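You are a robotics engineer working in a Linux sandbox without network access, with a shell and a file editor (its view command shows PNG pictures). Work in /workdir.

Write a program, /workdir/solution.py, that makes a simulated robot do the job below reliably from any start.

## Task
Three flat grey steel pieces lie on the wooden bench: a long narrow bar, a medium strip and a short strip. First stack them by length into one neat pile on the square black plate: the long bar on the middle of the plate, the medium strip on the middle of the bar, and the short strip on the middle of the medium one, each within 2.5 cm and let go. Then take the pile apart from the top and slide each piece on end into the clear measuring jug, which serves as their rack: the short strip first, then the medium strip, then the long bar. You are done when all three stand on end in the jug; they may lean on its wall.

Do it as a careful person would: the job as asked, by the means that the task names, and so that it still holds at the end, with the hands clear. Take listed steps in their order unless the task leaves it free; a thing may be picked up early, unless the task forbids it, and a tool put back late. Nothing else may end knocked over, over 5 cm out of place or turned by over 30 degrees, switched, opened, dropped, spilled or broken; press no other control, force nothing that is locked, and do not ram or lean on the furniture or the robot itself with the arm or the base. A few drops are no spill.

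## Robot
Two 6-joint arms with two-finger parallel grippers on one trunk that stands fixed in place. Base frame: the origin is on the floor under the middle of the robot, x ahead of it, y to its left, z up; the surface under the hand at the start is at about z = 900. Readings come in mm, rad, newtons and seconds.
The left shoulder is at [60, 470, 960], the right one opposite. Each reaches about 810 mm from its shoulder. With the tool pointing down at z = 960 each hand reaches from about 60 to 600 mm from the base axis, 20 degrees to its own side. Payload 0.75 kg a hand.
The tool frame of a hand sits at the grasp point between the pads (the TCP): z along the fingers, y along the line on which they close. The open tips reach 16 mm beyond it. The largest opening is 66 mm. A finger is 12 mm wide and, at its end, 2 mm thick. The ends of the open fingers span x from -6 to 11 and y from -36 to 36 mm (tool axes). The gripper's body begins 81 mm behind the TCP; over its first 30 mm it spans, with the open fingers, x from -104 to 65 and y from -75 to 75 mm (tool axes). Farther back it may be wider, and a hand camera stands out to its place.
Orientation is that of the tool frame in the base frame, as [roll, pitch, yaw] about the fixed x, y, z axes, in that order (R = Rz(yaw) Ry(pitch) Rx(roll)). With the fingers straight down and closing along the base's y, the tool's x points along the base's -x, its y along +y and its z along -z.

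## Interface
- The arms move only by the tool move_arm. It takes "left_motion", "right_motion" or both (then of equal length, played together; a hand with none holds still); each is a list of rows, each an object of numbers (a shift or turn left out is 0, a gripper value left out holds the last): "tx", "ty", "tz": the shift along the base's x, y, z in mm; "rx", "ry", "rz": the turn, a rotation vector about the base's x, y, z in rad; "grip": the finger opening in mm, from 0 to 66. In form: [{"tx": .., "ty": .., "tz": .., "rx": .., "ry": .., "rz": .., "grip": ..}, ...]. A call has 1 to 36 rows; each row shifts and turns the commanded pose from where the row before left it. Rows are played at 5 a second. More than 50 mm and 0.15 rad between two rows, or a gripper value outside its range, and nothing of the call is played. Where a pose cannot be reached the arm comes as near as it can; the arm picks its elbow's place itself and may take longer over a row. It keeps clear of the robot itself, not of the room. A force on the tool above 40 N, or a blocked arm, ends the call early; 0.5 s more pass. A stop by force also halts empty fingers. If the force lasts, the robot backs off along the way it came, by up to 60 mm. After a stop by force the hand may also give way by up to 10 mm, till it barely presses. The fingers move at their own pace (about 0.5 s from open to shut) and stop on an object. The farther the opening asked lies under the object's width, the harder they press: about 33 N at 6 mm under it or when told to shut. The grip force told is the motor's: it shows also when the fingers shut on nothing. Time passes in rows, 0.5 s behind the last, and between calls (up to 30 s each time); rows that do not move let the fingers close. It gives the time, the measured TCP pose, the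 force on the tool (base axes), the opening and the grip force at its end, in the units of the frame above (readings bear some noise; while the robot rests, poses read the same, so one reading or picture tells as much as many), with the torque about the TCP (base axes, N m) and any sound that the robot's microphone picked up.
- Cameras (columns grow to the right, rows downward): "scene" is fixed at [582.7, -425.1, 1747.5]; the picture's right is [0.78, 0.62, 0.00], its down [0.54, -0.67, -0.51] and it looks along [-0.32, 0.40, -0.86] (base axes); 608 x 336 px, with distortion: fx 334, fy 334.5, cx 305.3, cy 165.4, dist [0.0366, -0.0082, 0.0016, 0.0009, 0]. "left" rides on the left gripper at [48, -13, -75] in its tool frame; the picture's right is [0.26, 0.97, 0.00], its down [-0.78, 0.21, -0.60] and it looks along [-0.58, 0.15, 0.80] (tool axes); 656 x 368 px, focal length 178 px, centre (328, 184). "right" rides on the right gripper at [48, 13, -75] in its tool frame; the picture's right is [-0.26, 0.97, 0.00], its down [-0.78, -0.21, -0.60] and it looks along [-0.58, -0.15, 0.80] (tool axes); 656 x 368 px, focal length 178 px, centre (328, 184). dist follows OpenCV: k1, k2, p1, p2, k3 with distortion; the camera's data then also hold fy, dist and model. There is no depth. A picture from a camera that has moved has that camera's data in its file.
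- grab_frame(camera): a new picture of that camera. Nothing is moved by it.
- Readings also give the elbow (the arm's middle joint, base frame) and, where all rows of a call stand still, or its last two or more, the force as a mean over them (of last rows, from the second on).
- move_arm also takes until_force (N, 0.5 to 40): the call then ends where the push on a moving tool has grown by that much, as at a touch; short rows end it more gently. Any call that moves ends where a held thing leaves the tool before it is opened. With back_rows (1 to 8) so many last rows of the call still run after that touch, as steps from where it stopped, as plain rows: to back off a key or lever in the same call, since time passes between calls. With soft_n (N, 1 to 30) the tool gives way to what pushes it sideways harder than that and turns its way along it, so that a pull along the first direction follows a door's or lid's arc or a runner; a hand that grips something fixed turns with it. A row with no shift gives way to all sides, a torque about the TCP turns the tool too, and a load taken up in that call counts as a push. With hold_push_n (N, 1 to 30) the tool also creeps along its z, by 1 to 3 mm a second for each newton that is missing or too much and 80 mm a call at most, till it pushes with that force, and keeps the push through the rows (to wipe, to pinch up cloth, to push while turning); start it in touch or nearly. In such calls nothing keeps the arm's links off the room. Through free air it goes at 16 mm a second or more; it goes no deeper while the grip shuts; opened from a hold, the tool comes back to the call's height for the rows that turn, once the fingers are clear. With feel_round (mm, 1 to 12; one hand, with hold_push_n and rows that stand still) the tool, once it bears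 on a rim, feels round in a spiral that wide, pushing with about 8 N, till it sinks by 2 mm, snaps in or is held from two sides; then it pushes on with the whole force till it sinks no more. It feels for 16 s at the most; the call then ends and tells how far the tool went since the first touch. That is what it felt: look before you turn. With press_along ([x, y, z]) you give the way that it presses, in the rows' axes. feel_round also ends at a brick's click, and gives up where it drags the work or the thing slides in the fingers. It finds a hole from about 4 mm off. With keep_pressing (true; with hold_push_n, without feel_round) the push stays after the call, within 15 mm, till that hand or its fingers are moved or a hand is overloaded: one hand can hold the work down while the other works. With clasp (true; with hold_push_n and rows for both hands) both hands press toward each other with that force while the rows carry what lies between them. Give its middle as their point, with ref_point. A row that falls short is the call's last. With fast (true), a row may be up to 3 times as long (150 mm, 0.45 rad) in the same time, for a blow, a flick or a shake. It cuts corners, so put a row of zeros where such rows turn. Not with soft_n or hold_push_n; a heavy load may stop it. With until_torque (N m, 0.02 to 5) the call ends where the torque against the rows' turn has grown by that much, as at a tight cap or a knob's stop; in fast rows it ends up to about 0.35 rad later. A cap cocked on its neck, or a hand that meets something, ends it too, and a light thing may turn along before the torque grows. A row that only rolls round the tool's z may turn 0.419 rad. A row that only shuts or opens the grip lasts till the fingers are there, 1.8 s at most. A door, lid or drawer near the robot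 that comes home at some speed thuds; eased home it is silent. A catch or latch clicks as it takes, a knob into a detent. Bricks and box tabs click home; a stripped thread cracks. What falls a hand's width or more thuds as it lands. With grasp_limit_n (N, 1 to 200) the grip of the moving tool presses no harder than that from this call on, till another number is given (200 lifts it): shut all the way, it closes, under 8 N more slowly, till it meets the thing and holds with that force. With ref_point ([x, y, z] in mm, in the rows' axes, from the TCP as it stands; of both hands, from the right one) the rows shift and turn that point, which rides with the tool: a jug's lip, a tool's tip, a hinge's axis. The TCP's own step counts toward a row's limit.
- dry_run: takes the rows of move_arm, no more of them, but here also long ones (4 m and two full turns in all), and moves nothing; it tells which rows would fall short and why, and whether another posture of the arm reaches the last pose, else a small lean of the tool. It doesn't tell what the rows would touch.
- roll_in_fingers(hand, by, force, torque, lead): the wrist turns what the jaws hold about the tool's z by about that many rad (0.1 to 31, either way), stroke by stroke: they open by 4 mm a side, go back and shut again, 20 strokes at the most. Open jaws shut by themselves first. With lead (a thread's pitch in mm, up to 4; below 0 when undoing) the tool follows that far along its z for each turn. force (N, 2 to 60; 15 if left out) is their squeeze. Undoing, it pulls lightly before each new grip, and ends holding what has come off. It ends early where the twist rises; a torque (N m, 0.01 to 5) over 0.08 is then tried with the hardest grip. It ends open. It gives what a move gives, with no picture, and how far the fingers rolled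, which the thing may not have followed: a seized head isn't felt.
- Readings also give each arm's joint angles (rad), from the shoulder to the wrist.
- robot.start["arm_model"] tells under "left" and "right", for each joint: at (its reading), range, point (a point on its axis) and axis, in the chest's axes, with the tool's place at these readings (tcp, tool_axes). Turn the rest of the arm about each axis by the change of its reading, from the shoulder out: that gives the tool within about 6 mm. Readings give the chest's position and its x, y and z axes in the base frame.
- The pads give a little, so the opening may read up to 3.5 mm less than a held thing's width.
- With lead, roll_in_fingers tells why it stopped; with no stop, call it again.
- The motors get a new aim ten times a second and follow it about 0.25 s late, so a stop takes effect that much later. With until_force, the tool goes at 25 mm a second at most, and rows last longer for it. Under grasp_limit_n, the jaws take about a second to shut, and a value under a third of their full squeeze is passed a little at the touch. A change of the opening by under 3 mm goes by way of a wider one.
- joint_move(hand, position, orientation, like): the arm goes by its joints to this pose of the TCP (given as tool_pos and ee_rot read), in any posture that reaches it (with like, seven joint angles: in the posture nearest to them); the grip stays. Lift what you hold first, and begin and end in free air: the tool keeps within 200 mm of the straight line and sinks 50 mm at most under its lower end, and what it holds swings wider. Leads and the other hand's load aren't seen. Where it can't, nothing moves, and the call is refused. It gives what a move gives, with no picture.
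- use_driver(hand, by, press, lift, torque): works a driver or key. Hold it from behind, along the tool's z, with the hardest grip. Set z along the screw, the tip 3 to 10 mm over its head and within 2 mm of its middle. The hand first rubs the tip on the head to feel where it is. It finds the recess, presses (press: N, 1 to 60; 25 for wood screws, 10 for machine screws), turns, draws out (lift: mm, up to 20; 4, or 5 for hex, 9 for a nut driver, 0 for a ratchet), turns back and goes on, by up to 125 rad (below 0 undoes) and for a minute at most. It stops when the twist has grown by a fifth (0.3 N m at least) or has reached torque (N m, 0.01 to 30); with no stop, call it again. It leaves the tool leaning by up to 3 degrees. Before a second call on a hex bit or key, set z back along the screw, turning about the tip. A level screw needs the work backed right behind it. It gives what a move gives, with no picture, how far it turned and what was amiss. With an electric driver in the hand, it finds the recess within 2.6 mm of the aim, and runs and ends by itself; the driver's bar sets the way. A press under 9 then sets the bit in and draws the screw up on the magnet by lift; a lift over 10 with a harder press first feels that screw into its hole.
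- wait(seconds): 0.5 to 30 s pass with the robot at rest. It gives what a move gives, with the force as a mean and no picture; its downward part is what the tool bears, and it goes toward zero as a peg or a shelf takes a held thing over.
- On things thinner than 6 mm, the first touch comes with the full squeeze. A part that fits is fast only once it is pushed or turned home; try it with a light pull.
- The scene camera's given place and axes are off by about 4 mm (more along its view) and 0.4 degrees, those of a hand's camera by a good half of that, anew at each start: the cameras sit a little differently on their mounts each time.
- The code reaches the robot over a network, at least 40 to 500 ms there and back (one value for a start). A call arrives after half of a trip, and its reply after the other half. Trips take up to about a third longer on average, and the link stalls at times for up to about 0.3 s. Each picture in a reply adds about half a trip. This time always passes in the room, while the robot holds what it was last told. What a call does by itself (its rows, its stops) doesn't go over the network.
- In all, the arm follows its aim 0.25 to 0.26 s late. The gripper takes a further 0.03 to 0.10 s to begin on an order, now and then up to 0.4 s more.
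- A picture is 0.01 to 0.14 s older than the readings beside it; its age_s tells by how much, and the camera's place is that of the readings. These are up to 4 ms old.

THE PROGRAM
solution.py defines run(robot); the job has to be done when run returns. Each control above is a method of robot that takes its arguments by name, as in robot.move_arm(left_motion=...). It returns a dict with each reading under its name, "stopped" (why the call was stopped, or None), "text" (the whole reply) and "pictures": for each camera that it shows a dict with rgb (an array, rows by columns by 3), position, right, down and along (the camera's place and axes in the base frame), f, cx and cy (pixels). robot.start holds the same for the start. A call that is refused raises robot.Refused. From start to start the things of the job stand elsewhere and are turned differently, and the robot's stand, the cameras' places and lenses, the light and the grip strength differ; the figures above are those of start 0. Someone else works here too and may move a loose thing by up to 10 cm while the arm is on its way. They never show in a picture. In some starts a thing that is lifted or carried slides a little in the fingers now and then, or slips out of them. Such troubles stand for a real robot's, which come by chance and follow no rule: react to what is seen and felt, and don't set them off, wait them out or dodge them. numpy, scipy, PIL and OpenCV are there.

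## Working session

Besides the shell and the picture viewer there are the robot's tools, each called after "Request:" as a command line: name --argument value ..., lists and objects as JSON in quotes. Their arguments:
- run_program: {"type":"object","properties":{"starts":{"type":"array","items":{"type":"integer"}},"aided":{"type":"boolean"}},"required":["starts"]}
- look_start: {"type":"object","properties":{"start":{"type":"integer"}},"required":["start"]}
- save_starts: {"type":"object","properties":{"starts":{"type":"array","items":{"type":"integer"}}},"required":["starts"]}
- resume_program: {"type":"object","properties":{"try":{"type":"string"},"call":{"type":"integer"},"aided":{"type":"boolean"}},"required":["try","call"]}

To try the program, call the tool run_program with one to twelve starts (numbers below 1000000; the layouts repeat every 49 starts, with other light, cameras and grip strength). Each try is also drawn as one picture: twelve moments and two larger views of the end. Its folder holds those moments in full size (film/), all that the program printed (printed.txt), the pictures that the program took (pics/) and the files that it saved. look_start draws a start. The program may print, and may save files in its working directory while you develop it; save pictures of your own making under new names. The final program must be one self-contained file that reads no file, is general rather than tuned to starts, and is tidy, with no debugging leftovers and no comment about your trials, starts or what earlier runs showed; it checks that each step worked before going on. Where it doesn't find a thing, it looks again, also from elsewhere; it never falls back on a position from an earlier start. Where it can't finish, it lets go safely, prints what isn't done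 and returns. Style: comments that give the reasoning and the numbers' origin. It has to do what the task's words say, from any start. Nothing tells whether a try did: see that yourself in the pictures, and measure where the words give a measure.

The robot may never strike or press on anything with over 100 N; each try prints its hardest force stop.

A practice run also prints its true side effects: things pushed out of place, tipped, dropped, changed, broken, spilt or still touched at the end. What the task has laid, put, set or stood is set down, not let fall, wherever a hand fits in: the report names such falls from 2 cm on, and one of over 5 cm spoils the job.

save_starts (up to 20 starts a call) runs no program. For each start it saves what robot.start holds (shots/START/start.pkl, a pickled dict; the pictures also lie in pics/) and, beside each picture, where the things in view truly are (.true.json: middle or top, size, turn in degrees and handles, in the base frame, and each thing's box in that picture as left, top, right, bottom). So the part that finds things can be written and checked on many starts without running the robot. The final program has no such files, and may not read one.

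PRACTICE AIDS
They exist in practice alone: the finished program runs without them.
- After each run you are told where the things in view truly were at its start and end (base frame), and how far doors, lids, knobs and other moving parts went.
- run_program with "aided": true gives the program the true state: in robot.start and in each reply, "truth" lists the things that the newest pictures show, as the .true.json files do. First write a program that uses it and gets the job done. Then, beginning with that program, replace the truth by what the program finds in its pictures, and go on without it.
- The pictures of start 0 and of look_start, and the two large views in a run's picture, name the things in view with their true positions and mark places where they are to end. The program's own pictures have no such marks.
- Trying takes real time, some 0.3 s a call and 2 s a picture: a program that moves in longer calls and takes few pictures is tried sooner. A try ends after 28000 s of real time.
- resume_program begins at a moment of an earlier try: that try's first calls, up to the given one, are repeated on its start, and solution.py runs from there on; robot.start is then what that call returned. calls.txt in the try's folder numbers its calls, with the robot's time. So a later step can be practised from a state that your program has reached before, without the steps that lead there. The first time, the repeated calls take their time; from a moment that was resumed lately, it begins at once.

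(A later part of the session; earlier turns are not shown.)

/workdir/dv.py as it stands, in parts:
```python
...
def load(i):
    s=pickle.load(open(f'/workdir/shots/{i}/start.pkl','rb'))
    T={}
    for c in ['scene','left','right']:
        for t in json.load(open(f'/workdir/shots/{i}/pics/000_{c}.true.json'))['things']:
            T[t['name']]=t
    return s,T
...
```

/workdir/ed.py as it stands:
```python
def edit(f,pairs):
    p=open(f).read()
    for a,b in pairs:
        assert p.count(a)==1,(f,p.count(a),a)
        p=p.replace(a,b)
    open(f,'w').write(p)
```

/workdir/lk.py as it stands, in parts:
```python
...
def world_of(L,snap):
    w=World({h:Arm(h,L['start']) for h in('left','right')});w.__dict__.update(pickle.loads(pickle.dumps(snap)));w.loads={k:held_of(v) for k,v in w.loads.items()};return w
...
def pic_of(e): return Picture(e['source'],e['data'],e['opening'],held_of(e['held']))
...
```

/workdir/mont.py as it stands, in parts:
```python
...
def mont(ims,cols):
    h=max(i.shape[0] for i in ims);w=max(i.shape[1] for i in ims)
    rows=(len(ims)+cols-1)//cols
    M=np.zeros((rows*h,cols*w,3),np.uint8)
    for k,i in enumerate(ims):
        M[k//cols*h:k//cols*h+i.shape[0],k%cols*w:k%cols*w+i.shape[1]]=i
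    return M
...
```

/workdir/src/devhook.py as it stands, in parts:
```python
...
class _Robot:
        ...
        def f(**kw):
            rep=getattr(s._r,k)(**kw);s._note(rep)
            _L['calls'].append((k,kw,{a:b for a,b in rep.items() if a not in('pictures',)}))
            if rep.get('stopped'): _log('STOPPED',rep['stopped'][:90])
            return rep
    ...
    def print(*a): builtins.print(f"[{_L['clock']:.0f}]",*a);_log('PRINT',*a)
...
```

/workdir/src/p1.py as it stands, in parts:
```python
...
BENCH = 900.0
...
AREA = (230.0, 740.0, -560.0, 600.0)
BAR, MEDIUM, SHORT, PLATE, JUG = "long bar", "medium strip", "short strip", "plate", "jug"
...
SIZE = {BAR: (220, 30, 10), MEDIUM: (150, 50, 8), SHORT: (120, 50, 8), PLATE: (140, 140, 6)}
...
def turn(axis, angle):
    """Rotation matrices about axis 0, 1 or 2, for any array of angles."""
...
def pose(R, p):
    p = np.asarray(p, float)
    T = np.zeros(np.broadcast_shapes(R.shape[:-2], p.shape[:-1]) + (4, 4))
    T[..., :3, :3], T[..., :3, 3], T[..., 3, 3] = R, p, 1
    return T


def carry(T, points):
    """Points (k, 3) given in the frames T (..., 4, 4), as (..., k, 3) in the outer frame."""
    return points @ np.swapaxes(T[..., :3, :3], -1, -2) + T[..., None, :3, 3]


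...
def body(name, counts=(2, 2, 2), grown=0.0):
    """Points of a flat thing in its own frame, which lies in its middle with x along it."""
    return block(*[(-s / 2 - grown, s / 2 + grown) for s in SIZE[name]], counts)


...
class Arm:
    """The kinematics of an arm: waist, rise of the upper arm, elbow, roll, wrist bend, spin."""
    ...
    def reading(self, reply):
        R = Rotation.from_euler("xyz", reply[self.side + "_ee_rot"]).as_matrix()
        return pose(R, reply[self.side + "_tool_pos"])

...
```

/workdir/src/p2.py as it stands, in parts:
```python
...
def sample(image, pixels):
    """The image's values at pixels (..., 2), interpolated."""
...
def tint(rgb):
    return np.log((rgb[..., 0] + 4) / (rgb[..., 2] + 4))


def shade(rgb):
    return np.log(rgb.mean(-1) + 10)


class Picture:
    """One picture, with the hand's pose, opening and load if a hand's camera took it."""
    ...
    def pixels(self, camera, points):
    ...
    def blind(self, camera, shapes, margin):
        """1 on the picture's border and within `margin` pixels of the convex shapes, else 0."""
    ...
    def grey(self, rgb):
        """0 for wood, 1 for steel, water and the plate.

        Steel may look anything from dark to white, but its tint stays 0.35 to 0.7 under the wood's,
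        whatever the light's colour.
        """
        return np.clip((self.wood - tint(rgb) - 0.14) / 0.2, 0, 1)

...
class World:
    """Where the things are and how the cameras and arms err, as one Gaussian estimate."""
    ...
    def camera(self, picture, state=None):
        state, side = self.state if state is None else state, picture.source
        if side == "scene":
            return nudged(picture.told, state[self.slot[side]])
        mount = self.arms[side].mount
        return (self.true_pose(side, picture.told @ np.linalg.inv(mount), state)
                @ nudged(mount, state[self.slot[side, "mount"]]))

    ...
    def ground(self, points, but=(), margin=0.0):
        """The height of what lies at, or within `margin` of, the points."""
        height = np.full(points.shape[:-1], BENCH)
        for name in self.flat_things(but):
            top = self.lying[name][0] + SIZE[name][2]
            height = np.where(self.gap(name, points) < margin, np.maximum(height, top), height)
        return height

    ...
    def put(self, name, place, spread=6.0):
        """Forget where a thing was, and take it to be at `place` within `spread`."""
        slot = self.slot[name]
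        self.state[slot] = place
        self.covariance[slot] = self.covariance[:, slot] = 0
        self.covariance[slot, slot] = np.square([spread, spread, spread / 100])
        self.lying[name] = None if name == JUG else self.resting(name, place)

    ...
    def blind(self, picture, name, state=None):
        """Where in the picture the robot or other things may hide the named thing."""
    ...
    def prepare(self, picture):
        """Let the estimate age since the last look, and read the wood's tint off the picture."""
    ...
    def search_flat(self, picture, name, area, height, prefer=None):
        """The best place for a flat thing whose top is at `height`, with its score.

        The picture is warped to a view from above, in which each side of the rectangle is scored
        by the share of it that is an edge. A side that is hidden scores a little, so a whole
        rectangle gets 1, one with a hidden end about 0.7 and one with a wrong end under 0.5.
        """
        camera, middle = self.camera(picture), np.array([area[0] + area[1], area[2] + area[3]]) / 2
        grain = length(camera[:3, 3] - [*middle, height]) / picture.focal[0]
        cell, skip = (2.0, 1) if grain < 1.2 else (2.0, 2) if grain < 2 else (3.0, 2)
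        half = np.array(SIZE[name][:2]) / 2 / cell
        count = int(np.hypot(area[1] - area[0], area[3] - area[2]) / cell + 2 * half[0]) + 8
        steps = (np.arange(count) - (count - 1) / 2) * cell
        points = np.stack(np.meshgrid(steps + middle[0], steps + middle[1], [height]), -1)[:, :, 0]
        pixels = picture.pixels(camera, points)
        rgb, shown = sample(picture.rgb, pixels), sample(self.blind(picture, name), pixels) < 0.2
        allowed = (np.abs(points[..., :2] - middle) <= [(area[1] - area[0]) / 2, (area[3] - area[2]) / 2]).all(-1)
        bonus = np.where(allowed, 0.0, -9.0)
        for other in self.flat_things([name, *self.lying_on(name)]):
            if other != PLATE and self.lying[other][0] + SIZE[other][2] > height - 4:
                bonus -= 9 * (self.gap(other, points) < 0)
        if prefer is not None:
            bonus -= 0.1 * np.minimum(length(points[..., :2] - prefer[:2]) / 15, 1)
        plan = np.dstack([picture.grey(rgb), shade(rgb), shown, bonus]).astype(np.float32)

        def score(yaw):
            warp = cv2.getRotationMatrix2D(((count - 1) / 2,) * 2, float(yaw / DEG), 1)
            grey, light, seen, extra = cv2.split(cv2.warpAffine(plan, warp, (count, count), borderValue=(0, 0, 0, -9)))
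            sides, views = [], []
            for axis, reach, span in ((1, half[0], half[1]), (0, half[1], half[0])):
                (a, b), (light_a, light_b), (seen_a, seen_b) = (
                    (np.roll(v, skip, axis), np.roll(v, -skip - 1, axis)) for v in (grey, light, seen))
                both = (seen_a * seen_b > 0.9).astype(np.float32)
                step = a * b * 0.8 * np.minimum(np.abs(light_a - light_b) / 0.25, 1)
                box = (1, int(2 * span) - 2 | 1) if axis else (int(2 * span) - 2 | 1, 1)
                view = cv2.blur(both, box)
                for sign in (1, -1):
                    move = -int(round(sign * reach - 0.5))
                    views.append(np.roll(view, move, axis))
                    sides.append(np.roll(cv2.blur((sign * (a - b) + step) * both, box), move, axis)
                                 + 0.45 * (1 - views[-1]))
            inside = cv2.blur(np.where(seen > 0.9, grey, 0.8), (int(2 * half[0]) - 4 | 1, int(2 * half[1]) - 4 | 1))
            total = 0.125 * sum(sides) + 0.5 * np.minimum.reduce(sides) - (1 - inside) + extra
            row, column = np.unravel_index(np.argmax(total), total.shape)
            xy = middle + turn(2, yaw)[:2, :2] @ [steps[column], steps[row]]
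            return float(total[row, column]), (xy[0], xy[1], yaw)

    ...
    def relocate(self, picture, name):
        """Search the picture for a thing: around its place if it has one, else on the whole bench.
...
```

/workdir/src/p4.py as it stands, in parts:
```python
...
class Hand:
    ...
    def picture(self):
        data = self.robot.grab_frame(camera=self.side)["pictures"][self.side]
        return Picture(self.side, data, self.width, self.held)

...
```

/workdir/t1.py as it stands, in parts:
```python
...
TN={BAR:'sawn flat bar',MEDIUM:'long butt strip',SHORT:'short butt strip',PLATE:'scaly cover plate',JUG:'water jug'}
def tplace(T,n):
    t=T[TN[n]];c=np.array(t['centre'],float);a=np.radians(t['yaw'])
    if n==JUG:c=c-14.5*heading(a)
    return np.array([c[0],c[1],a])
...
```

View /workdir/runs/013_start17/film.png

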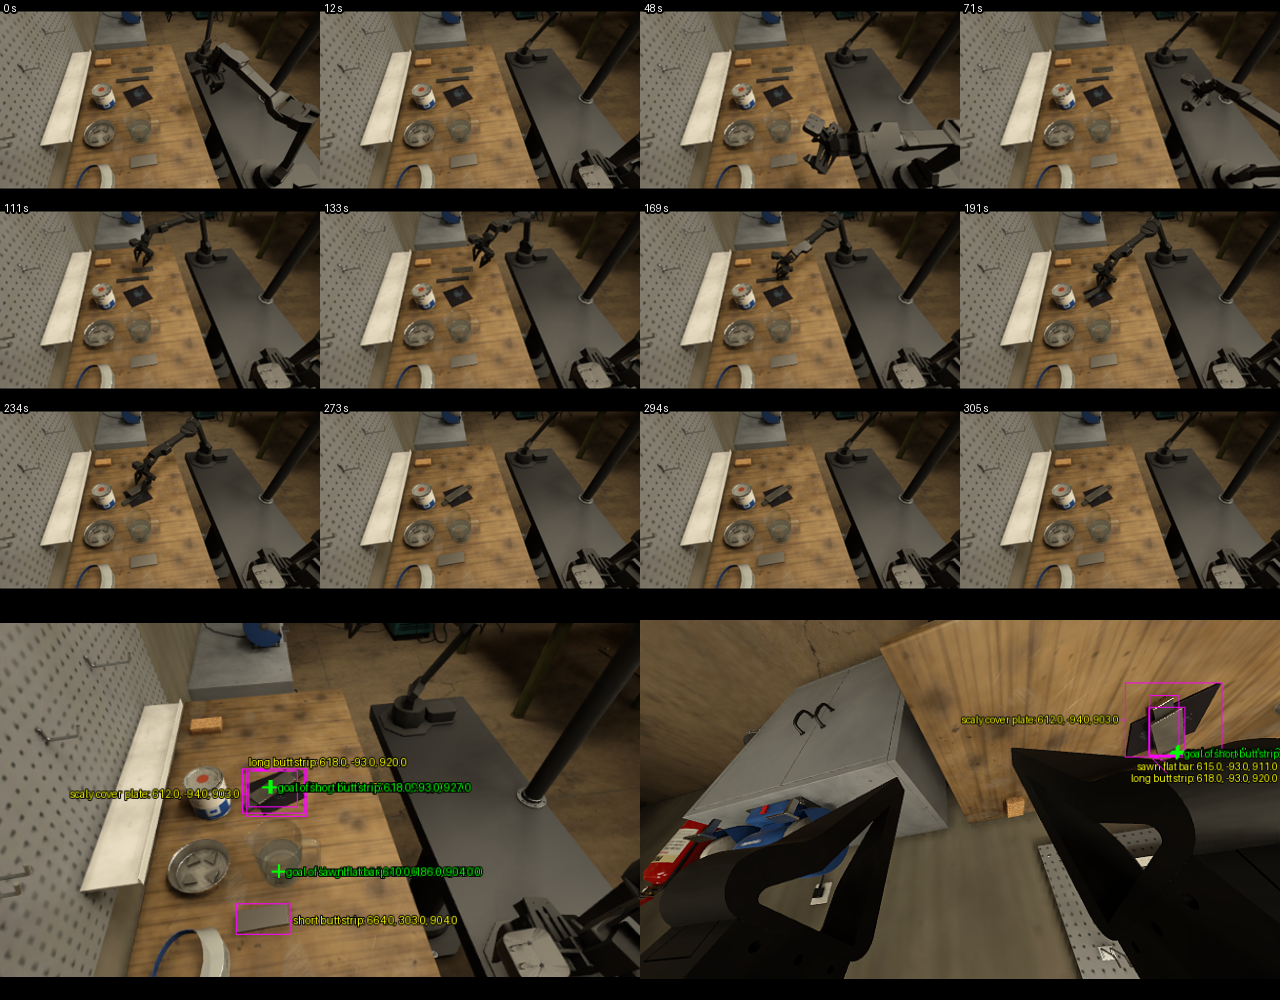

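```bash
cd /workdir; export OMP_NUM_THREADS=1; cat > t9.py <<'E'
import sys
exec(open('lk.py').read().split("if __name__=='__main__':\n    a=")[0])
L=pickle.load(open(sys.argv[1]+'/log.pkl','rb'));ims=[]
for i in map(int,sys.argv[2:]):
    e=L['looks'][i];pic=pic_of(e);w=world_of(L,e['before']);w.prepare(pic)
    im=pic.rgb[:,:,::-1].clip(0,255).astype(np.uint8).copy()
    g=(pic.grey(pic.rgb)*255).astype(np.uint8);g=np.dstack([g,g,g]);g[w.blind(pic,None)>0.5]//=np.array([1,2,2],np.uint8)
    print(i,pic.wood)
    ims+= [cv2.resize(im,(656,368)),cv2.resize(g,(656,368))]
cv2.imwrite('dev/a.png',mont(ims,2))
E
python t9.py runs/013_start17 0 7 8
```

```text
0 0.78508365
7 0.7851027
8 0.7671024
```

View /workdir/dev/a.png

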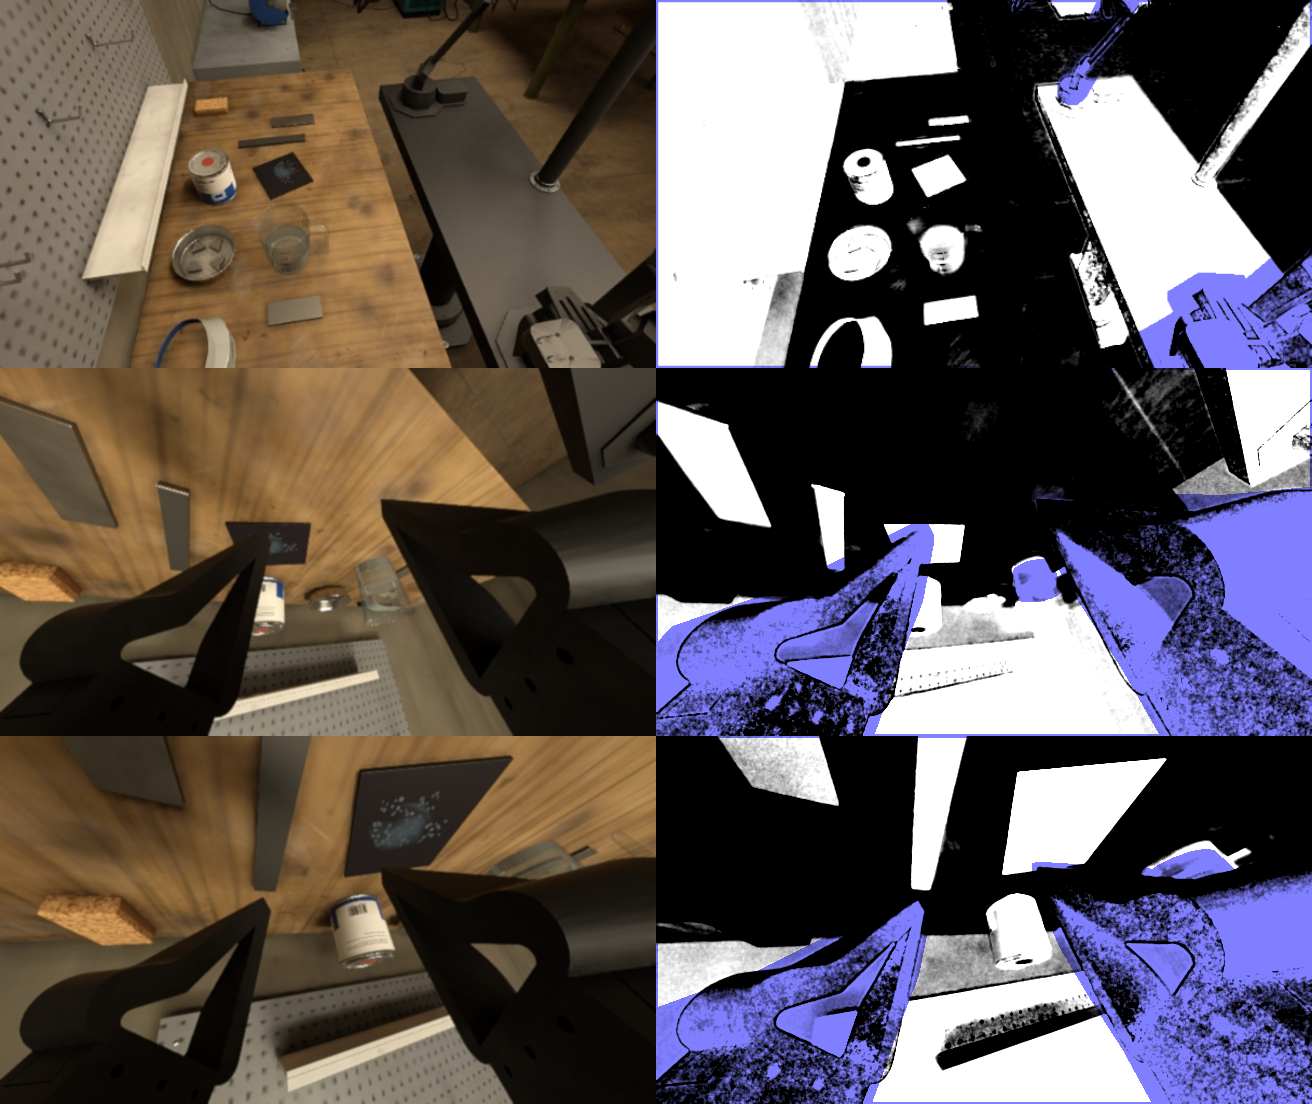

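```bash
cd /workdir; export OMP_NUM_THREADS=1; cat > t10.py <<'E'
import sys
exec(open('lk.py').read().split("if __name__=='__main__':\n    a=")[0])
L=pickle.load(open(sys.argv[1]+'/log.pkl','rb'))
e=L['looks'][int(sys.argv[2])];pic=pic_of(e);w=world_of(L,e['before']);w.prepare(pic)
print({k:v for k,v in e['data'].items() if k!='rgb'})
im=cv2.resize(pic.rgb[:,:,::-1].clip(0,255).astype(np.uint8),None,fx=4,fy=4,interpolation=cv2.INTER_CUBIC)
cam=w.camera(pic)
for n in (PLATE,BAR,MEDIUM,SHORT):
    s,p=w.relocate(pic,n);print(n,s,p)
    t=L['looks'][-1]['T'] if 0 else None
    for P,col in((p,(0,0,255)),):
        px=pic.pixels(cam,carry(pose(turn(2,P[2]),[P[0],P[1],900+SIZE[n][2]/2]),body(n)))
        cv2.polylines(im,[(px[[1,3,7,5]]*4+2).astype(np.int32)],True,col,1)
cv2.imwrite('dev/a.png',im[300:1300,500:1500])
E
python t10.py runs/013_start17 0
```

```text
{'position': array([ 562.4,  637.5, 1681. ]), 'right': array([-1. ,  0.1,  0. ]), 'down': array([ 0.1,  0.7, -0.7]), 'along': array([-0.1, -0.7, -0.7]), 'f': 322.2, 'cx': 305.3, 'cy': 165.4, 'fy': 322.7, 'dist': array([ 0., -0.,  0.,  0.,  0.]), 'model': 'radial', 'age_s': 0.048}
plate 0.6065555214881897 (np.float64(602.7736684263626), np.float64(-96.22118148339912), 0.4014257279586958)
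long bar 0.6642503142356873 (np.float64(626.0), np.float64(-244.0), 0.0)
medium strip 0.5931254625320435 (np.float64(603.5101153721788), np.float64(-88.58108746219516), 1.2217304763960308)
short strip 0.9980102777481079 (np.float64(597.5), np.float64(321.5), 0.0)
```

View /workdir/dev/a.png

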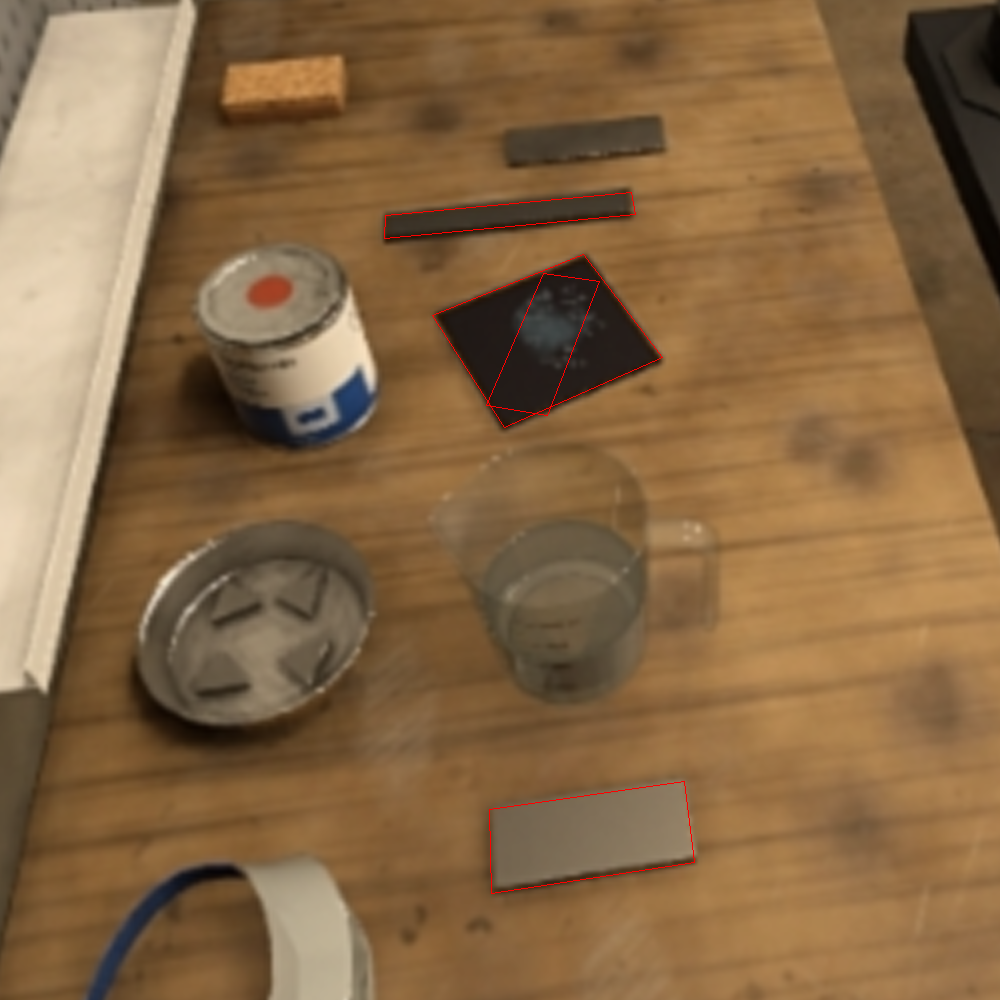

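```bash
cd /workdir; cat t1.py; cat t4.py | head -50; cat t6.py; cat dv.py; ls shots | wc -l
```

```text
exec(open('src/p1.py').read());exec(open('src/p2.py').read())
import pickle,time,sys
from dv import load,mont
np.set_printoptions(precision=1,suppress=True,linewidth=200)
TN={BAR:'sawn flat bar',MEDIUM:'long butt strip',SHORT:'short butt strip',PLATE:'scaly cover plate',JUG:'water jug'}
def tplace(T,n):
    t=T[TN[n]];c=np.array(t['centre'],float);a=np.radians(t['yaw'])
    if n==JUG:c=c-14.5*heading(a)
    return np.array([c[0],c[1],a])
def show(w,pic,s=1):
    im=cv2.resize(pic.rgb[:,:,::-1].clip(0,255).astype(np.uint8),None,fx=s,fy=s,interpolation=cv2.INTER_CUBIC)
    for n in list(w.lying)+([None] if pic.source!='scene' else []):
        o=w.outline(pic,n) if n else w.fingertips(pic);px,nr=w.view(pic,o,w.state);off,st,sh=pic.snap(px,nr,2,o.contrast,w.blind(pic,n) if n else pic.blind(None,[],0))
        for p,a,b in zip(px,st,sh):
            if b: cv2.polylines(im,[np.round(((p+.5)*s-.5)*16).astype(np.int32)],False,(0,255,0) if a>.45 else (0,0,255),1,cv2.LINE_AA,4)
    return im
def errs(w,T): return ' '.join(f"{n[:3]}{(lambda d:np.r_[d[:2],wrap(d[2],np.pi/(2 if n==PLATE else 1))/DEG*(n!=JUG)])(w.place(n)-tplace(T,n))}" for n in w.lying)
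if __name__=='__main__':
  ims=[]
  for i in (0,4,13,27):
    s,_=load(i);L=pickle.load(open(f'runs/008_start{i}/log.pkl','rb'));w=World({h:Arm(h,s) for h in('left','right')})
    for n in (PLATE,JUG)+PIECES: w.put(n,tplace(L[0]['T'],n)+[3,-3,.02])
    for k,l in enumerate(L):
        t0=time.time();w.readings={h:a.reading(l['state']) for h,a in w.arms.items()}
        pic=Picture(l['cam'],l['pic'],l['state'].get(l['cam']+'_gripper_width',66));w.prepare(pic);c0=w.camera(pic);f=w.refine(pic,w.align(pic));c1=w.camera(pic)
        if k%4==0 or k<2: print(i,l['cam'][0],'d',(c1-c0)[:3,3],'%.1f'%(length((c1-c0)[:3,:3].ravel())/1.41/DEG),{(n or 'f')[:3]:round(float(v),1) for n,v in f.items()},errs(w,l['T']),'%.1fs'%(time.time()-t0))
        if k in(0,1,14) and i!=4: ims.append(show(w,pic))
  cv2.imwrite('dev/a.png',mont([cv2.resize(m,(656,368)) for m in ims],3))
exec(open('t1.py').read().split("if __name__")[0])
ims=[]
for i in range(int(sys.argv[1]),49,2):
    s,T=load(i);w=World({h:Arm(h,s) for h in('left','right')});w.readings={h:a.reading(s) for h,a in w.arms.items()}
    pic=Picture('scene',s['pictures']['scene']);w.prepare(pic);line=f'{i:2d}';t0=time.time();A=(270,700,-540,560)
    for n in (PLATE,BAR,MEDIUM,SHORT,JUG):
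        sc,pl=w.search_jug(pic,A) if n==JUG else w.search_flat(pic,n,A,BENCH+SIZE[n][2])
        e=length((np.array(pl)-tplace(T,n))[:2]);line+=f' {n[:3]} {sc:.2f}/{e:3.0f}'+(f'*{np.round(pl[:2])}' if e>22 else ' ')
        if e<22: w.put(n,pl,10)
    if JUG in w.lying:
        w.refine(pic,w.state);w.vote_handle(pic);v=w.handle_votes;line+=f' jug {(w.place(JUG)-tplace(T,JUG)-np.mean([w.place(n)-tplace(T,n) for n in w.flat_things()],0))[:2]} h {wrap(BEARINGS[v.argmax()]-tplace(T,JUG)[2])/DEG:.0f} v{v.max():.1f} n{w.handle_bearings().sum()}'
    print(line,'%.0fs'%(time.time()-t0),flush=True)
exec(open('t1.py').read().split("if __name__")[0]);exec(open('src/p3.py').read())
for i in range(int(sys.argv[1]),49,2):
    s,T=load(i);w=World({h:Arm(h,s) for h in('left','right')});w.readings={h:a.reading(s) for h,a in w.arms.items()};t0=time.time()
    for n in (PLATE,JUG)+PIECES: w.put(n,tplace(T,n))
    w.handle_votes=-20*(np.abs(wrap(BEARINGS-w.place(JUG)[2]))>6*DEG);p=Planner(w)
    line=f'{i:2d} pick'
    for n in PIECES:
        c={h:p.picks(h,n,0.)[1] for h in w.arms};h=min(c,key=lambda h:c[h].min());k=np.unravel_index(c[h].argmin(),c[h].shape);line+=f' {h[0]}{c[h].min():.0f}/{TILTS[k[1]]/DEG:.0f}'
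    line+=' short off '+' '.join(f'{min(p.picks("left",SHORT,o)[1].min(),999):.0f}' for o in(-45,-30,-15,15,30,45)) if c[h].min()>30 else ''
    y=p.pile_yaw();pl=np.r_[w.place(PLATE)[:2],y];line+=f' | pile {y/DEG:.0f} crowd {p.crowding(BAR,pl,[PLATE]):.0f}'
    for h in w.arms:
        r,ry=p.rack_yaw(h);line+=f' | {h[0]} put {min(999,p.grips(h,SHORT,pl,924,0.)[1].min()):.0f} end '+','.join(f'{min(999,p.grips(h,n,pl,p.pile_height(n),p.end_offset(n))[1].min()):.0f}' for n in PIECES[::-1])+f' rack {min(r,999):.0f}'
        if r<400: line+=' sw '+','.join(f'{p.best_swing(h,n,ry)[1]/DEG:.0f}' for n in PIECES[::-1])
    print(line,'%.0fs'%(time.time()-t0),flush=True)
import json,pickle,numpy as np,cv2
from mont import mont
def load(i):
    s=pickle.load(open(f'/workdir/shots/{i}/start.pkl','rb'))
    T={}
    for c in ['scene','left','right']:
        for t in json.load(open(f'/workdir/shots/{i}/pics/000_{c}.true.json'))['things']:
            T[t['name']]=t
    return s,T
def proj(p,P):
    P=np.asarray(P,float)-np.asarray(p['position'])
    x=P@np.asarray(p['right']);y=P@np.asarray(p['down']);z=P@np.asarray(p['along'])
    z=np.maximum(z,1)
    x=x/z;y=y/z
    if 'dist' in p:
        k1,k2,p1,p2,k3=p['dist'];r2=x*x+y*y;g=1+k1*r2+k2*r2*r2+k3*r2**3
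        x,y=x*g+2*p1*x*y+p2*(r2+2*x*x),y*g+p1*(r2+2*y*y)+2*p2*x*y
    return np.stack([p['cx']+p['f']*x,p['cy']+p.get('fy',p['f'])*y],-1)
def rect(t,z=None):
    a=np.radians(t['yaw']);u=np.array([np.cos(a),np.sin(a),0]);v=np.array([-np.sin(a),np.cos(a),0])
    c=np.array(t['centre'],float);c[2]=t['foot_top_z'][1] if z is None else z
    L,W=t['size'][:2]
    return np.array([c+u*L/2*i+v*W/2*j for i,j in [(1,1),(1,-1),(-1,-1),(-1,1)]])
def circ(c,r,z,n=60):
    a=np.linspace(0,2*np.pi,n);return np.stack([c[0]+r*np.cos(a),c[1]+r*np.sin(a),z+0*a],-1)
def draw(im,p,P,col,s=1,closed=True):
    cv2.polylines(im,[np.round(((proj(p,P)+.5)*s-.5)*16).clip(-1e6,1e6).astype(np.int32)],closed,col,1,cv2.LINE_AA,4)
PIECES=['sawn flat bar','long butt strip','short butt strip','scaly cover plate']
def overlay(p,T,s=1):
    im=cv2.resize(p['rgb'][:,:,::-1],None,fx=s,fy=s,interpolation=cv2.INTER_CUBIC)
    for n in PIECES:
        if n in T: draw(im,p,rect(T[n]),(0,255,0),s)
    j=T['water jug'];draw(im,p,circ(j['centre'],60,1045),(0,255,255),s);draw(im,p,circ(j['centre'],50,900),(0,255,255),s)
    return im
49
```

Request:
save_starts --starts '[49,50,51,52,53,54,55,56,57,58,59,60,61,62,63,64,65,66,67,68]'

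```text
shots/49: start.pkl, pics/000_scene.true.json, pics/000_right.true.json, pics/000_left.true.json
shots/50: start.pkl, pics/000_scene.true.json, pics/000_right.true.json, pics/000_left.true.json
shots/51: start.pkl, pics/000_scene.true.json, pics/000_right.true.json, pics/000_left.true.json
shots/52: start.pkl, pics/000_scene.true.json, pics/000_right.true.json, pics/000_left.true.json
shots/53: start.pkl, pics/000_scene.true.json, pics/000_right.true.json, pics/000_left.true.json
shots/54: start.pkl, pics/000_scene.true.json, pics/000_right.true.json, pics/000_left.true.json
shots/55: start.pkl, pics/000_scene.true.json, pics/000_right.true.json, pics/000_left.true.json
shots/56: start.pkl, pics/000_scene.true.json, pics/000_right.true.json, pics/000_left.true.json
shots/57: start.pkl, pics/000_scene.true.json, pics/000_right.true.json, pics/000_left.true.json
shots/58: start.pkl, pics/000_scene.true.json, pics/000_right.true.json, pics/000_left.true.json
shots/59: start.pkl, pics/000_scene.true.json, pics/000_right.true.json, pics/000_left.true.json
shots/60: start.pkl, pics/000_scene.true.json, pics/000_right.true.json, pics/000_left.true.json
shots/61: start.pkl, pics/000_scene.true.json, pics/000_right.true.json, pics/000_left.true.json
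shots/62: start.pkl, pics/000_scene.true.json, pics/000_right.true.json, pics/000_left.true.json
shots/63: start.pkl, pics/000_scene.true.json, pics/000_right.true.json, pics/000_left.true.json
shots/64: start.pkl, pics/000_scene.true.json, pics/000_right.true.json, pics/000_left.true.json
shots/65: start.pkl, pics/000_scene.true.json, pics/000_right.true.json, pics/000_left.true.json
shots/66: start.pkl, pics/000_scene.true.json, pics/000_right.true.json, pics/000_left.true.json
shots/67: start.pkl, pics/000_scene.true.json, pics/000_right.true.json, pics/000_left.true.json
shots/68: start.pkl, pics/000_scene.true.json, pics/000_right.true.json, pics/000_left.true.json
```

Request:
save_starts --starts '[69,70,71,72,73,74,75,76,77,78,79,80,81,82,83,84,85,86,87,88]'

```text
shots/69: start.pkl, pics/000_scene.true.json, pics/000_right.true.json, pics/000_left.true.json
shots/70: start.pkl, pics/000_scene.true.json, pics/000_right.true.json, pics/000_left.true.json
shots/71: start.pkl, pics/000_scene.true.json, pics/000_right.true.json, pics/000_left.true.json
shots/72: start.pkl, pics/000_scene.true.json, pics/000_right.true.json, pics/000_left.true.json
shots/73: start.pkl, pics/000_scene.true.json, pics/000_right.true.json, pics/000_left.true.json
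shots/74: start.pkl, pics/000_scene.true.json, pics/000_right.true.json, pics/000_left.true.json
shots/75: start.pkl, pics/000_scene.true.json, pics/000_right.true.json, pics/000_left.true.json
shots/76: start.pkl, pics/000_scene.true.json, pics/000_right.true.json, pics/000_left.true.json
shots/77: start.pkl, pics/000_scene.true.json, pics/000_right.true.json, pics/000_left.true.json
shots/78: start.pkl, pics/000_scene.true.json, pics/000_right.true.json, pics/000_left.true.json
shots/79: start.pkl, pics/000_scene.true.json, pics/000_right.true.json, pics/000_left.true.json
shots/80: start.pkl, pics/000_scene.true.json, pics/000_right.true.json, pics/000_left.true.json
shots/81: start.pkl, pics/000_scene.true.json, pics/000_right.true.json, pics/000_left.true.json
shots/82: start.pkl, pics/000_scene.true.json, pics/000_right.true.json, pics/000_left.true.json
shots/83: start.pkl, pics/000_scene.true.json, pics/000_right.true.json, pics/000_left.true.json
shots/84: start.pkl, pics/000_scene.true.json, pics/000_right.true.json, pics/000_left.true.json
shots/85: start.pkl, pics/000_scene.true.json, pics/000_right.true.json, pics/000_left.true.json
shots/86: start.pkl, pics/000_scene.true.json, pics/000_right.true.json, pics/000_left.true.json
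shots/87: start.pkl, pics/000_scene.true.json, pics/000_right.true.json, pics/000_left.true.json
shots/88: start.pkl, pics/000_scene.true.json, pics/000_right.true.json, pics/000_left.true.json
```

Request:
save_starts --starts '[89,90,91,92,93,94,95,96,97]'

```text
shots/89: start.pkl, pics/000_scene.true.json, pics/000_right.true.json, pics/000_left.true.json
shots/90: start.pkl, pics/000_scene.true.json, pics/000_right.true.json, pics/000_left.true.json
shots/91: start.pkl, pics/000_scene.true.json, pics/000_right.true.json, pics/000_left.true.json
shots/92: start.pkl, pics/000_scene.true.json, pics/000_right.true.json, pics/000_left.true.json
shots/93: start.pkl, pics/000_scene.true.json, pics/000_right.true.json, pics/000_left.true.json
shots/94: start.pkl, pics/000_scene.true.json, pics/000_right.true.json, pics/000_left.true.json
shots/95: start.pkl, pics/000_scene.true.json, pics/000_right.true.json, pics/000_left.true.json
shots/96: start.pkl, pics/000_scene.true.json, pics/000_right.true.json, pics/000_left.true.json
shots/97: start.pkl, pics/000_scene.true.json, pics/000_right.true.json, pics/000_left.true.json
```

```bash
cd /workdir; export OMP_NUM_THREADS=1; cat > t11.py <<'E'
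import sys
exec(open('lk.py').read().split("if __name__=='__main__':\n    a=")[0])
L=pickle.load(open(sys.argv[1]+'/log.pkl','rb'))
e=L['looks'][int(sys.argv[2])];pic=pic_of(e);w=world_of(L,e['before']);w.prepare(pic);cam=w.camera(pic)
np.set_printoptions(precision=2)
for n,P in((PLATE,(602.7,-96.2,.401)),(BAR,(626,-244,0))):
    F=pose(turn(2,P[2]),[P[0],P[1],900+SIZE[n][2]*(1 if n!=PLATE else .5)])
    for ax in (0,1):
        h=SIZE[n][ax]/2
        for sg in(1,-1):
            d=sg*(h+np.arange(-15,16,3));pts=np.zeros((11,3));pts[:,ax]=d
            rgb=sample(pic.rgb,pic.pixels(cam,carry(F,pts)));print(n,ax,sg,pic.grey(rgb),tint(rgb)[[0,2,4]],rgb[0])
    print(w.search_flat(pic,n,(P[0]-20,P[0]+20,P[1]-20,P[1]+20),F[2,3]), w.search_flat(pic,n,AREA,F[2,3]))
E
python t11.py runs/013_start17 0
```

```text
plate 0 1 [1.   1.   1.   0.56 0.   0.   0.   0.   0.   0.   0.  ] [0.33 0.37 0.82] [33.39 26.48 23.  ]
plate 0 -1 [1.   1.   1.   0.94 0.   0.   0.   0.   0.   0.   0.  ] [0.33 0.35 0.7 ] [35.98 29.44 24.87]
plate 1 1 [1.   1.   1.   0.75 0.   0.   0.   0.   0.   0.   0.  ] [0.31 0.38 0.66] [36.99 30.22 25.99]
plate 1 -1 [1.   1.   1.   0.29 0.   0.   0.   0.   0.   0.   0.  ] [0.33 0.41 0.76] [32.89 25.93 22.46]
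(0.6291338205337524, (np.float64(602.7), np.float64(-96.2), 0.3839724354387525)) (0.6065555214881897, (np.float64(602.7736684263626), np.float64(-96.22118148339912), 0.4014257279586958))
long bar 0 1 [1.   1.   1.   1.   0.32 0.   0.   0.   0.   0.   0.  ] [0.36 0.38 0.58] [59.08 50.97 39.81]
long bar 0 -1 [1.   1.   1.   0.56 0.09 0.   0.   0.   0.   0.   0.  ] [0.35 0.42 0.63] [68.99 59.79 47.19]
long bar 1 1 [1.   1.   1.   0.88 0.   0.   0.   0.   0.   0.   0.  ] [0.37 0.4  0.7 ] [63.3  54.15 42.42]
long bar 1 -1 [1.   1.   1.   0.93 0.55 0.17 0.   0.   0.   0.   0.  ] [0.37 0.4  0.54] [63.3  54.15 42.42]
(0.6877617835998535, (np.float64(627.5), np.float64(-245.5), 0.0)) (0.6642503142356873, (np.float64(626.0), np.float64(-244.0), 0.0))
```

```bash
cd /workdir; export OMP_NUM_THREADS=1; cat > t12.py <<'E'
import sys
src=open('t1.py').read().split("if __name__")[0];exec(src)
p2=open('src/p2.py').read()
V={'old':[], 'skip3':[("else (3.0, 2)","else (3.0, 3)"),("int(2 * half[0]) - 4 | 1, int(2 * half[1]) - 4 | 1","int(2 * half[0]) - 2 * skip | 1, int(2 * half[1]) - 2 * skip | 1")]}
v=sys.argv[1]
for a,b in V[v]:
    assert a in p2;p2=p2.replace(a,b)
exec(p2)
R=[]
for i in range(98):
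    s,T=load(i);w=World({h:Arm(h,s) for h in('left','right')});w.readings={h:a.reading(s) for h,a in w.arms.items()}
    pic=Picture('scene',s['pictures']['scene']);w.prepare(pic);cam=w.camera(pic);bl=w.blind(pic,None)
    for n in (PLATE,BAR,MEDIUM,SHORT):
        if TN[n] not in T: continue
        P=tplace(T,n);vis=1-sample(bl,pic.pixels(cam,carry(pose(turn(2,P[2]),[P[0],P[1],905]),body(n,(8,4,1),10)))).mean()
        sc,pl=w.search_flat(pic,n,(P[0]-20,P[0]+20,P[1]-20,P[1]+20),BENCH+SIZE[n][2]/(2 if n==PLATE else 1),P*[9,9,1]);sc+=.1
        # best false: exclude the true place
        g=w.gap;w.put(n,P);w.lying={'x':np.array([900.,0,0])};SIZE['x']=(60,60,8);w.slot['x']=w.slot[n]
        fs,fp=w.search_flat(pic,n,AREA,BENCH+SIZE[n][2]/(2 if n==PLATE else 1)) if i%3==0 else (0,None)
        w.lying={};del w.slot['x']
        R.append((i,n,vis,sc,fs,fp))
for n in (PLATE,BAR,MEDIUM,SHORT):
    t=sorted((round(r[3],2),r[0]) for r in R if r[1]==n and r[2]>.99);f=sorted(((round(r[4],2),r[0],tuple(np.round(r[5][:2]).astype(int).tolist())) for r in R if r[1]==n and r[5]),reverse=True)
    print(v,n,len(t),t[:8],'| false',f[:5])
E
(python t12.py old > o1.txt &  python t12.py skip3 > o2.txt; wait); cat o1.txt o2.txt
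```

```text
old plate 71 [(0.55, 17), (0.63, 79), (0.67, 78), (0.74, 12), (0.75, 62), (0.76, 18), (0.77, 35), (0.77, 41)] | false [(0.46, 75, (264, -75)), (0.41, 60, (284, -138)), (0.39, 45, (308, -100)), (0.38, 33, (343, 38)), (0.34, 81, (740, 170))]
old long bar 78 [(0.6, 28), (0.71, 72), (0.74, 17), (0.77, 79), (0.78, 66), (0.81, 97), (0.84, 12), (0.84, 39)] | false [(0.78, 3, (231, 403)), (0.71, 87, (231, -266)), (0.71, 48, (236, 221)), (0.68, 93, (726, -32)), (0.68, 60, (359, -63))]
old medium strip 80 [(0.57, 17), (0.62, 66), (0.65, 40), (0.65, 78), (0.65, 79), (0.69, 72), (0.73, 59), (0.75, 94)] | false [(0.81, 84, (366, 580)), (0.8, 3, (721, 424)), (0.79, 33, (291, 331)), (0.74, 93, (720, 11)), (0.74, 60, (736, -82))]
old short strip 94 [(0.84, 54), (0.84, 64), (0.87, 83), (0.91, 50), (0.93, 1), (0.93, 33), (0.93, 76), (0.94, 90)] | false [(0.78, 12, (391, -109)), (0.77, 84, (361, 571)), (0.77, 60, (356, -123)), (0.77, 39, (537, -91)), (0.76, 75, (358, -80))]
skip3 plate 71 [(0.88, 62), (0.9, 12), (0.91, 19), (0.91, 95), (0.92, 27), (0.92, 32), (0.92, 79), (0.93, 17)] | false [(0.53, 75, (265, -76)), (0.48, 60, (261, -124)), (0.42, 84, (354, 599)), (0.42, 45, (316, -124)), (0.41, 33, (347, 37))]
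skip3 long bar 78 [(0.62, 28), (0.83, 72), (0.85, 17), (0.86, 7), (0.87, 66), (0.87, 70), (0.88, 24), (0.88, 59)] | false [(0.81, 3, (232, 401)), (0.77, 48, (237, 224)), (0.76, 93, (714, -39)), (0.76, 60, (360, -62)), (0.76, 54, (704, 520))]
skip3 medium strip 80 [(0.75, 33), (0.78, 66), (0.8, 82), (0.83, 17), (0.83, 40), (0.85, 15), (0.86, 78), (0.86, 79)] | false [(0.9, 3, (724, 430)), (0.84, 84, (364, 577)), (0.82, 54, (714, 546)), (0.82, 33, (286, 339)), (0.82, 21, (710, 382))]
skip3 short strip 94 [(0.86, 54), (0.87, 83), (0.91, 64), (0.92, 33), (0.94, 84), (0.95, 76), (0.96, 10), (0.96, 24)] | false [(0.85, 84, (359, 569)), (0.84, 51, (389, -16)), (0.83, 75, (357, -79)), (0.83, 12, (395, -107)), (0.81, 60, (354, -124))]
```

```bash
cd /workdir; export OMP_NUM_THREADS=1; cp -r src bak/c5; cat > e6.py <<'E'
from ed import edit
edit('src/p2.py',[
("else (3.0, 2)","else (3.0, 3)"),
("""        plan = np.dstack([picture.grey(rgb), shade(rgb), shown, bonus]).astype(np.float32)
""","""        # Grey on grey is to be expected only at the job's own things; elsewhere it is likelier clutter.
        trust = np.where(self.ground(points, [name], 12) > BENCH, 0.8, 0.35)
        layers = [v.astype(np.float32) for v in (picture.grey(rgb), shade(rgb), shown, trust, bonus)]
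"""),
("""            grey, light, seen, extra = cv2.split(cv2.warpAffine(plan, warp, (count, count), borderValue=(0, 0, 0, -9)))
""","""            grey, light, seen, weight, extra = (cv2.warpAffine(layer, warp, (count, count), borderValue=edge)
                                                for layer, edge in zip(layers, (0, 0, 0, 0, -9)))
"""),
("step = a * b * 0.8 * np.minimum","step = a * b * weight * np.minimum"),
("""            inside = cv2.blur(np.where(seen > 0.9, grey, 0.8), (int(2 * half[0]) - 4 | 1, int(2 * half[1]) - 4 | 1))
            total = 0.125 * sum(sides) + 0.5 * np.minimum.reduce(sides) - (1 - inside) + extra
""","""            box, seen = tuple(int(2 * h) - 2 * skip | 1 for h in half), (seen > 0.9).astype(np.float32)
            inside, share, mean, square = (cv2.blur(v, box) for v in (
                0.8 + seen * (grey - 0.8), seen + 1e-3, seen * light, seen * light ** 2))
            # A piece is of one shade but for soft shadows, whereas the plate is speckled.
            uneven = np.sqrt(np.maximum(square / share - (mean / share) ** 2, 0)) * (name != PLATE)
            total = 0.125 * sum(sides) + 0.5 * np.minimum.reduce(sides) + inside - 1 + extra - np.maximum(uneven - 0.15, 0)
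"""),
])
E
python e6.py
cat > t12.py <<'E'
import sys
src=open('t1.py').read().split("if __name__")[0];exec(src)
R=[]
for i in range(int(sys.argv[1]),98,2):
    s,T=load(i);w=World({h:Arm(h,s) for h in('left','right')});w.readings={h:a.reading(s) for h,a in w.arms.items()}
    pic=Picture('scene',s['pictures']['scene']);w.prepare(pic);cam=w.camera(pic);bl=w.blind(pic,None)
    for n in (PLATE,BAR,MEDIUM,SHORT):
        if TN[n] not in T: continue
        P=tplace(T,n);vis=1-sample(bl,pic.pixels(cam,carry(pose(turn(2,P[2]),[P[0],P[1],905]),body(n,(8,4,1),10)))).mean()
        sc,pl=w.search_flat(pic,n,(P[0]-20,P[0]+20,P[1]-20,P[1]+20),BENCH+SIZE[n][2]/(2 if n==PLATE else 1),P*[9,9,1]);sc+=.1
        w.put(n,pl);del w.lying[n];w.lying['x']=np.array([900.,0,0]);SIZE['x']=(60,60,8);w.slot['x']=w.slot[n]
        fs,fp=w.search_flat(pic,n,AREA,BENCH+SIZE[n][2]/(2 if n==PLATE else 1)) if i%3==0 else (0,None)
        del w.lying['x'],w.slot['x'];w.put(n,pl)
        R.append((i,n,vis,sc,fs,fp))
for n in (PLATE,BAR,MEDIUM,SHORT):
    t=sorted((round(r[3],2),r[0]) for r in R if r[1]==n and r[2]>.99);f=sorted(((round(r[4],2),r[0],tuple(np.round(r[5][:2]).astype(int).tolist())) for r in R if r[1]==n and r[5]),reverse=True)
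    print(n,len(t),t[:6],'| false',f[:5])
E
(python t12.py 0 > o1.txt &  python t12.py 1 > o2.txt; wait); cat o1.txt o2.txt
```

```text
plate 37 [(0.79, 12), (0.8, 86), (0.84, 32), (0.85, 6), (0.87, 20), (0.87, 62)] | false [(0.38, 60, (286, -125)), (0.34, 84, (368, 599)), (0.34, 0, (383, -184)), (0.31, 24, (733, 352)), (0.3, 48, (284, -102))]
long bar 41 [(0.58, 28), (0.63, 24), (0.7, 14), (0.75, 8), (0.75, 16), (0.81, 76)] | false [(0.52, 54, (704, 522)), (0.52, 18, (398, -373)), (0.45, 0, (356, -99)), (0.44, 72, (394, -70)), (0.44, 6, (452, 108))]
medium strip 37 [(0.73, 82), (0.76, 90), (0.78, 66), (0.81, 76), (0.82, 8), (0.83, 40)] | false [(0.66, 24, (346, -8)), (0.65, 54, (405, 25)), (0.64, 90, (580, -187)), (0.64, 6, (523, 36)), (0.64, 0, (388, -98))]
short strip 46 [(0.81, 54), (0.83, 10), (0.87, 24), (0.9, 4), (0.9, 6), (0.9, 56)] | false [(0.8, 60, (354, -124)), (0.79, 66, (641, -91)), (0.78, 12, (388, -106)), (0.77, 78, (509, 105)), (0.77, 42, (498, -74))]
plate 34 [(0.81, 95), (0.86, 31), (0.88, 19), (0.9, 27), (0.91, 15), (0.91, 75)] | false [(0.4, 75, (263, -80)), (0.4, 45, (309, -97)), (0.39, 33, (343, 35)), (0.38, 81, (740, 152)), (0.36, 21, (301, -118))]
long bar 37 [(0.47, 7), (0.61, 73), (0.72, 35), (0.81, 15), (0.85, 17), (0.85, 21)] | false [(0.61, 87, (254, 203)), (0.49, 15, (527, -301)), (0.46, 3, (350, 29)), (0.45, 33, (366, -1)), (0.43, 21, (327, -97))]
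medium strip 43 [(0.74, 33), (0.79, 15), (0.81, 75), (0.83, 17), (0.86, 79), (0.86, 95)] | false [(0.8, 3, (724, 429)), (0.76, 51, (390, -13)), (0.72, 21, (358, -107)), (0.72, 15, (373, -144)), (0.71, 69, (372, 58))]
short strip 48 [(0.57, 83), (0.75, 33), (0.91, 7), (0.91, 11), (0.91, 55), (0.92, 31)] | false [(0.84, 51, (389, -16)), (0.82, 75, (360, -79)), (0.79, 69, (374, 55)), (0.79, 39, (537, -91)), (0.77, 93, (424, 137))]
```

```bash
cd /workdir; export OMP_NUM_THREADS=1; cat > t13.py <<'E'
import sys
exec(open('t1.py').read().split("if __name__")[0]);ims=[]
for a in sys.argv[1:]:
    i,n=a.split(':');n={'b':BAR,'m':MEDIUM,'s':SHORT,'p':PLATE,'j':JUG}[n]
    s,T=load(int(i));w=World({h:Arm(h,s) for h in('left','right')});w.readings={h:a.reading(s) for h,a in w.arms.items()}
    pic=Picture('scene',s['pictures']['scene']);w.prepare(pic);c=pic.pixels(w.camera(pic),np.r_[tplace(T,n)[:2],905]);
    for im in (pic.rgb[:,:,::-1].clip(0,255),np.dstack([pic.grey(pic.rgb)*255]*3)):
        m=cv2.resize(cv2.getRectSubPix(np.ascontiguousarray(im.astype(np.uint8)),(100,80),tuple(c)),None,fx=3,fy=3,interpolation=cv2.INTER_CUBIC);cv2.putText(m,a,(3,15),0,.5,(0,255,0));ims.append(m)
cv2.imwrite('dev/a.png',mont(ims,4))
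E
python t13.py 7:b 28:b 73:b 24:b 83:s 82:m 51:p 12:p
```

```text
(no output)
```

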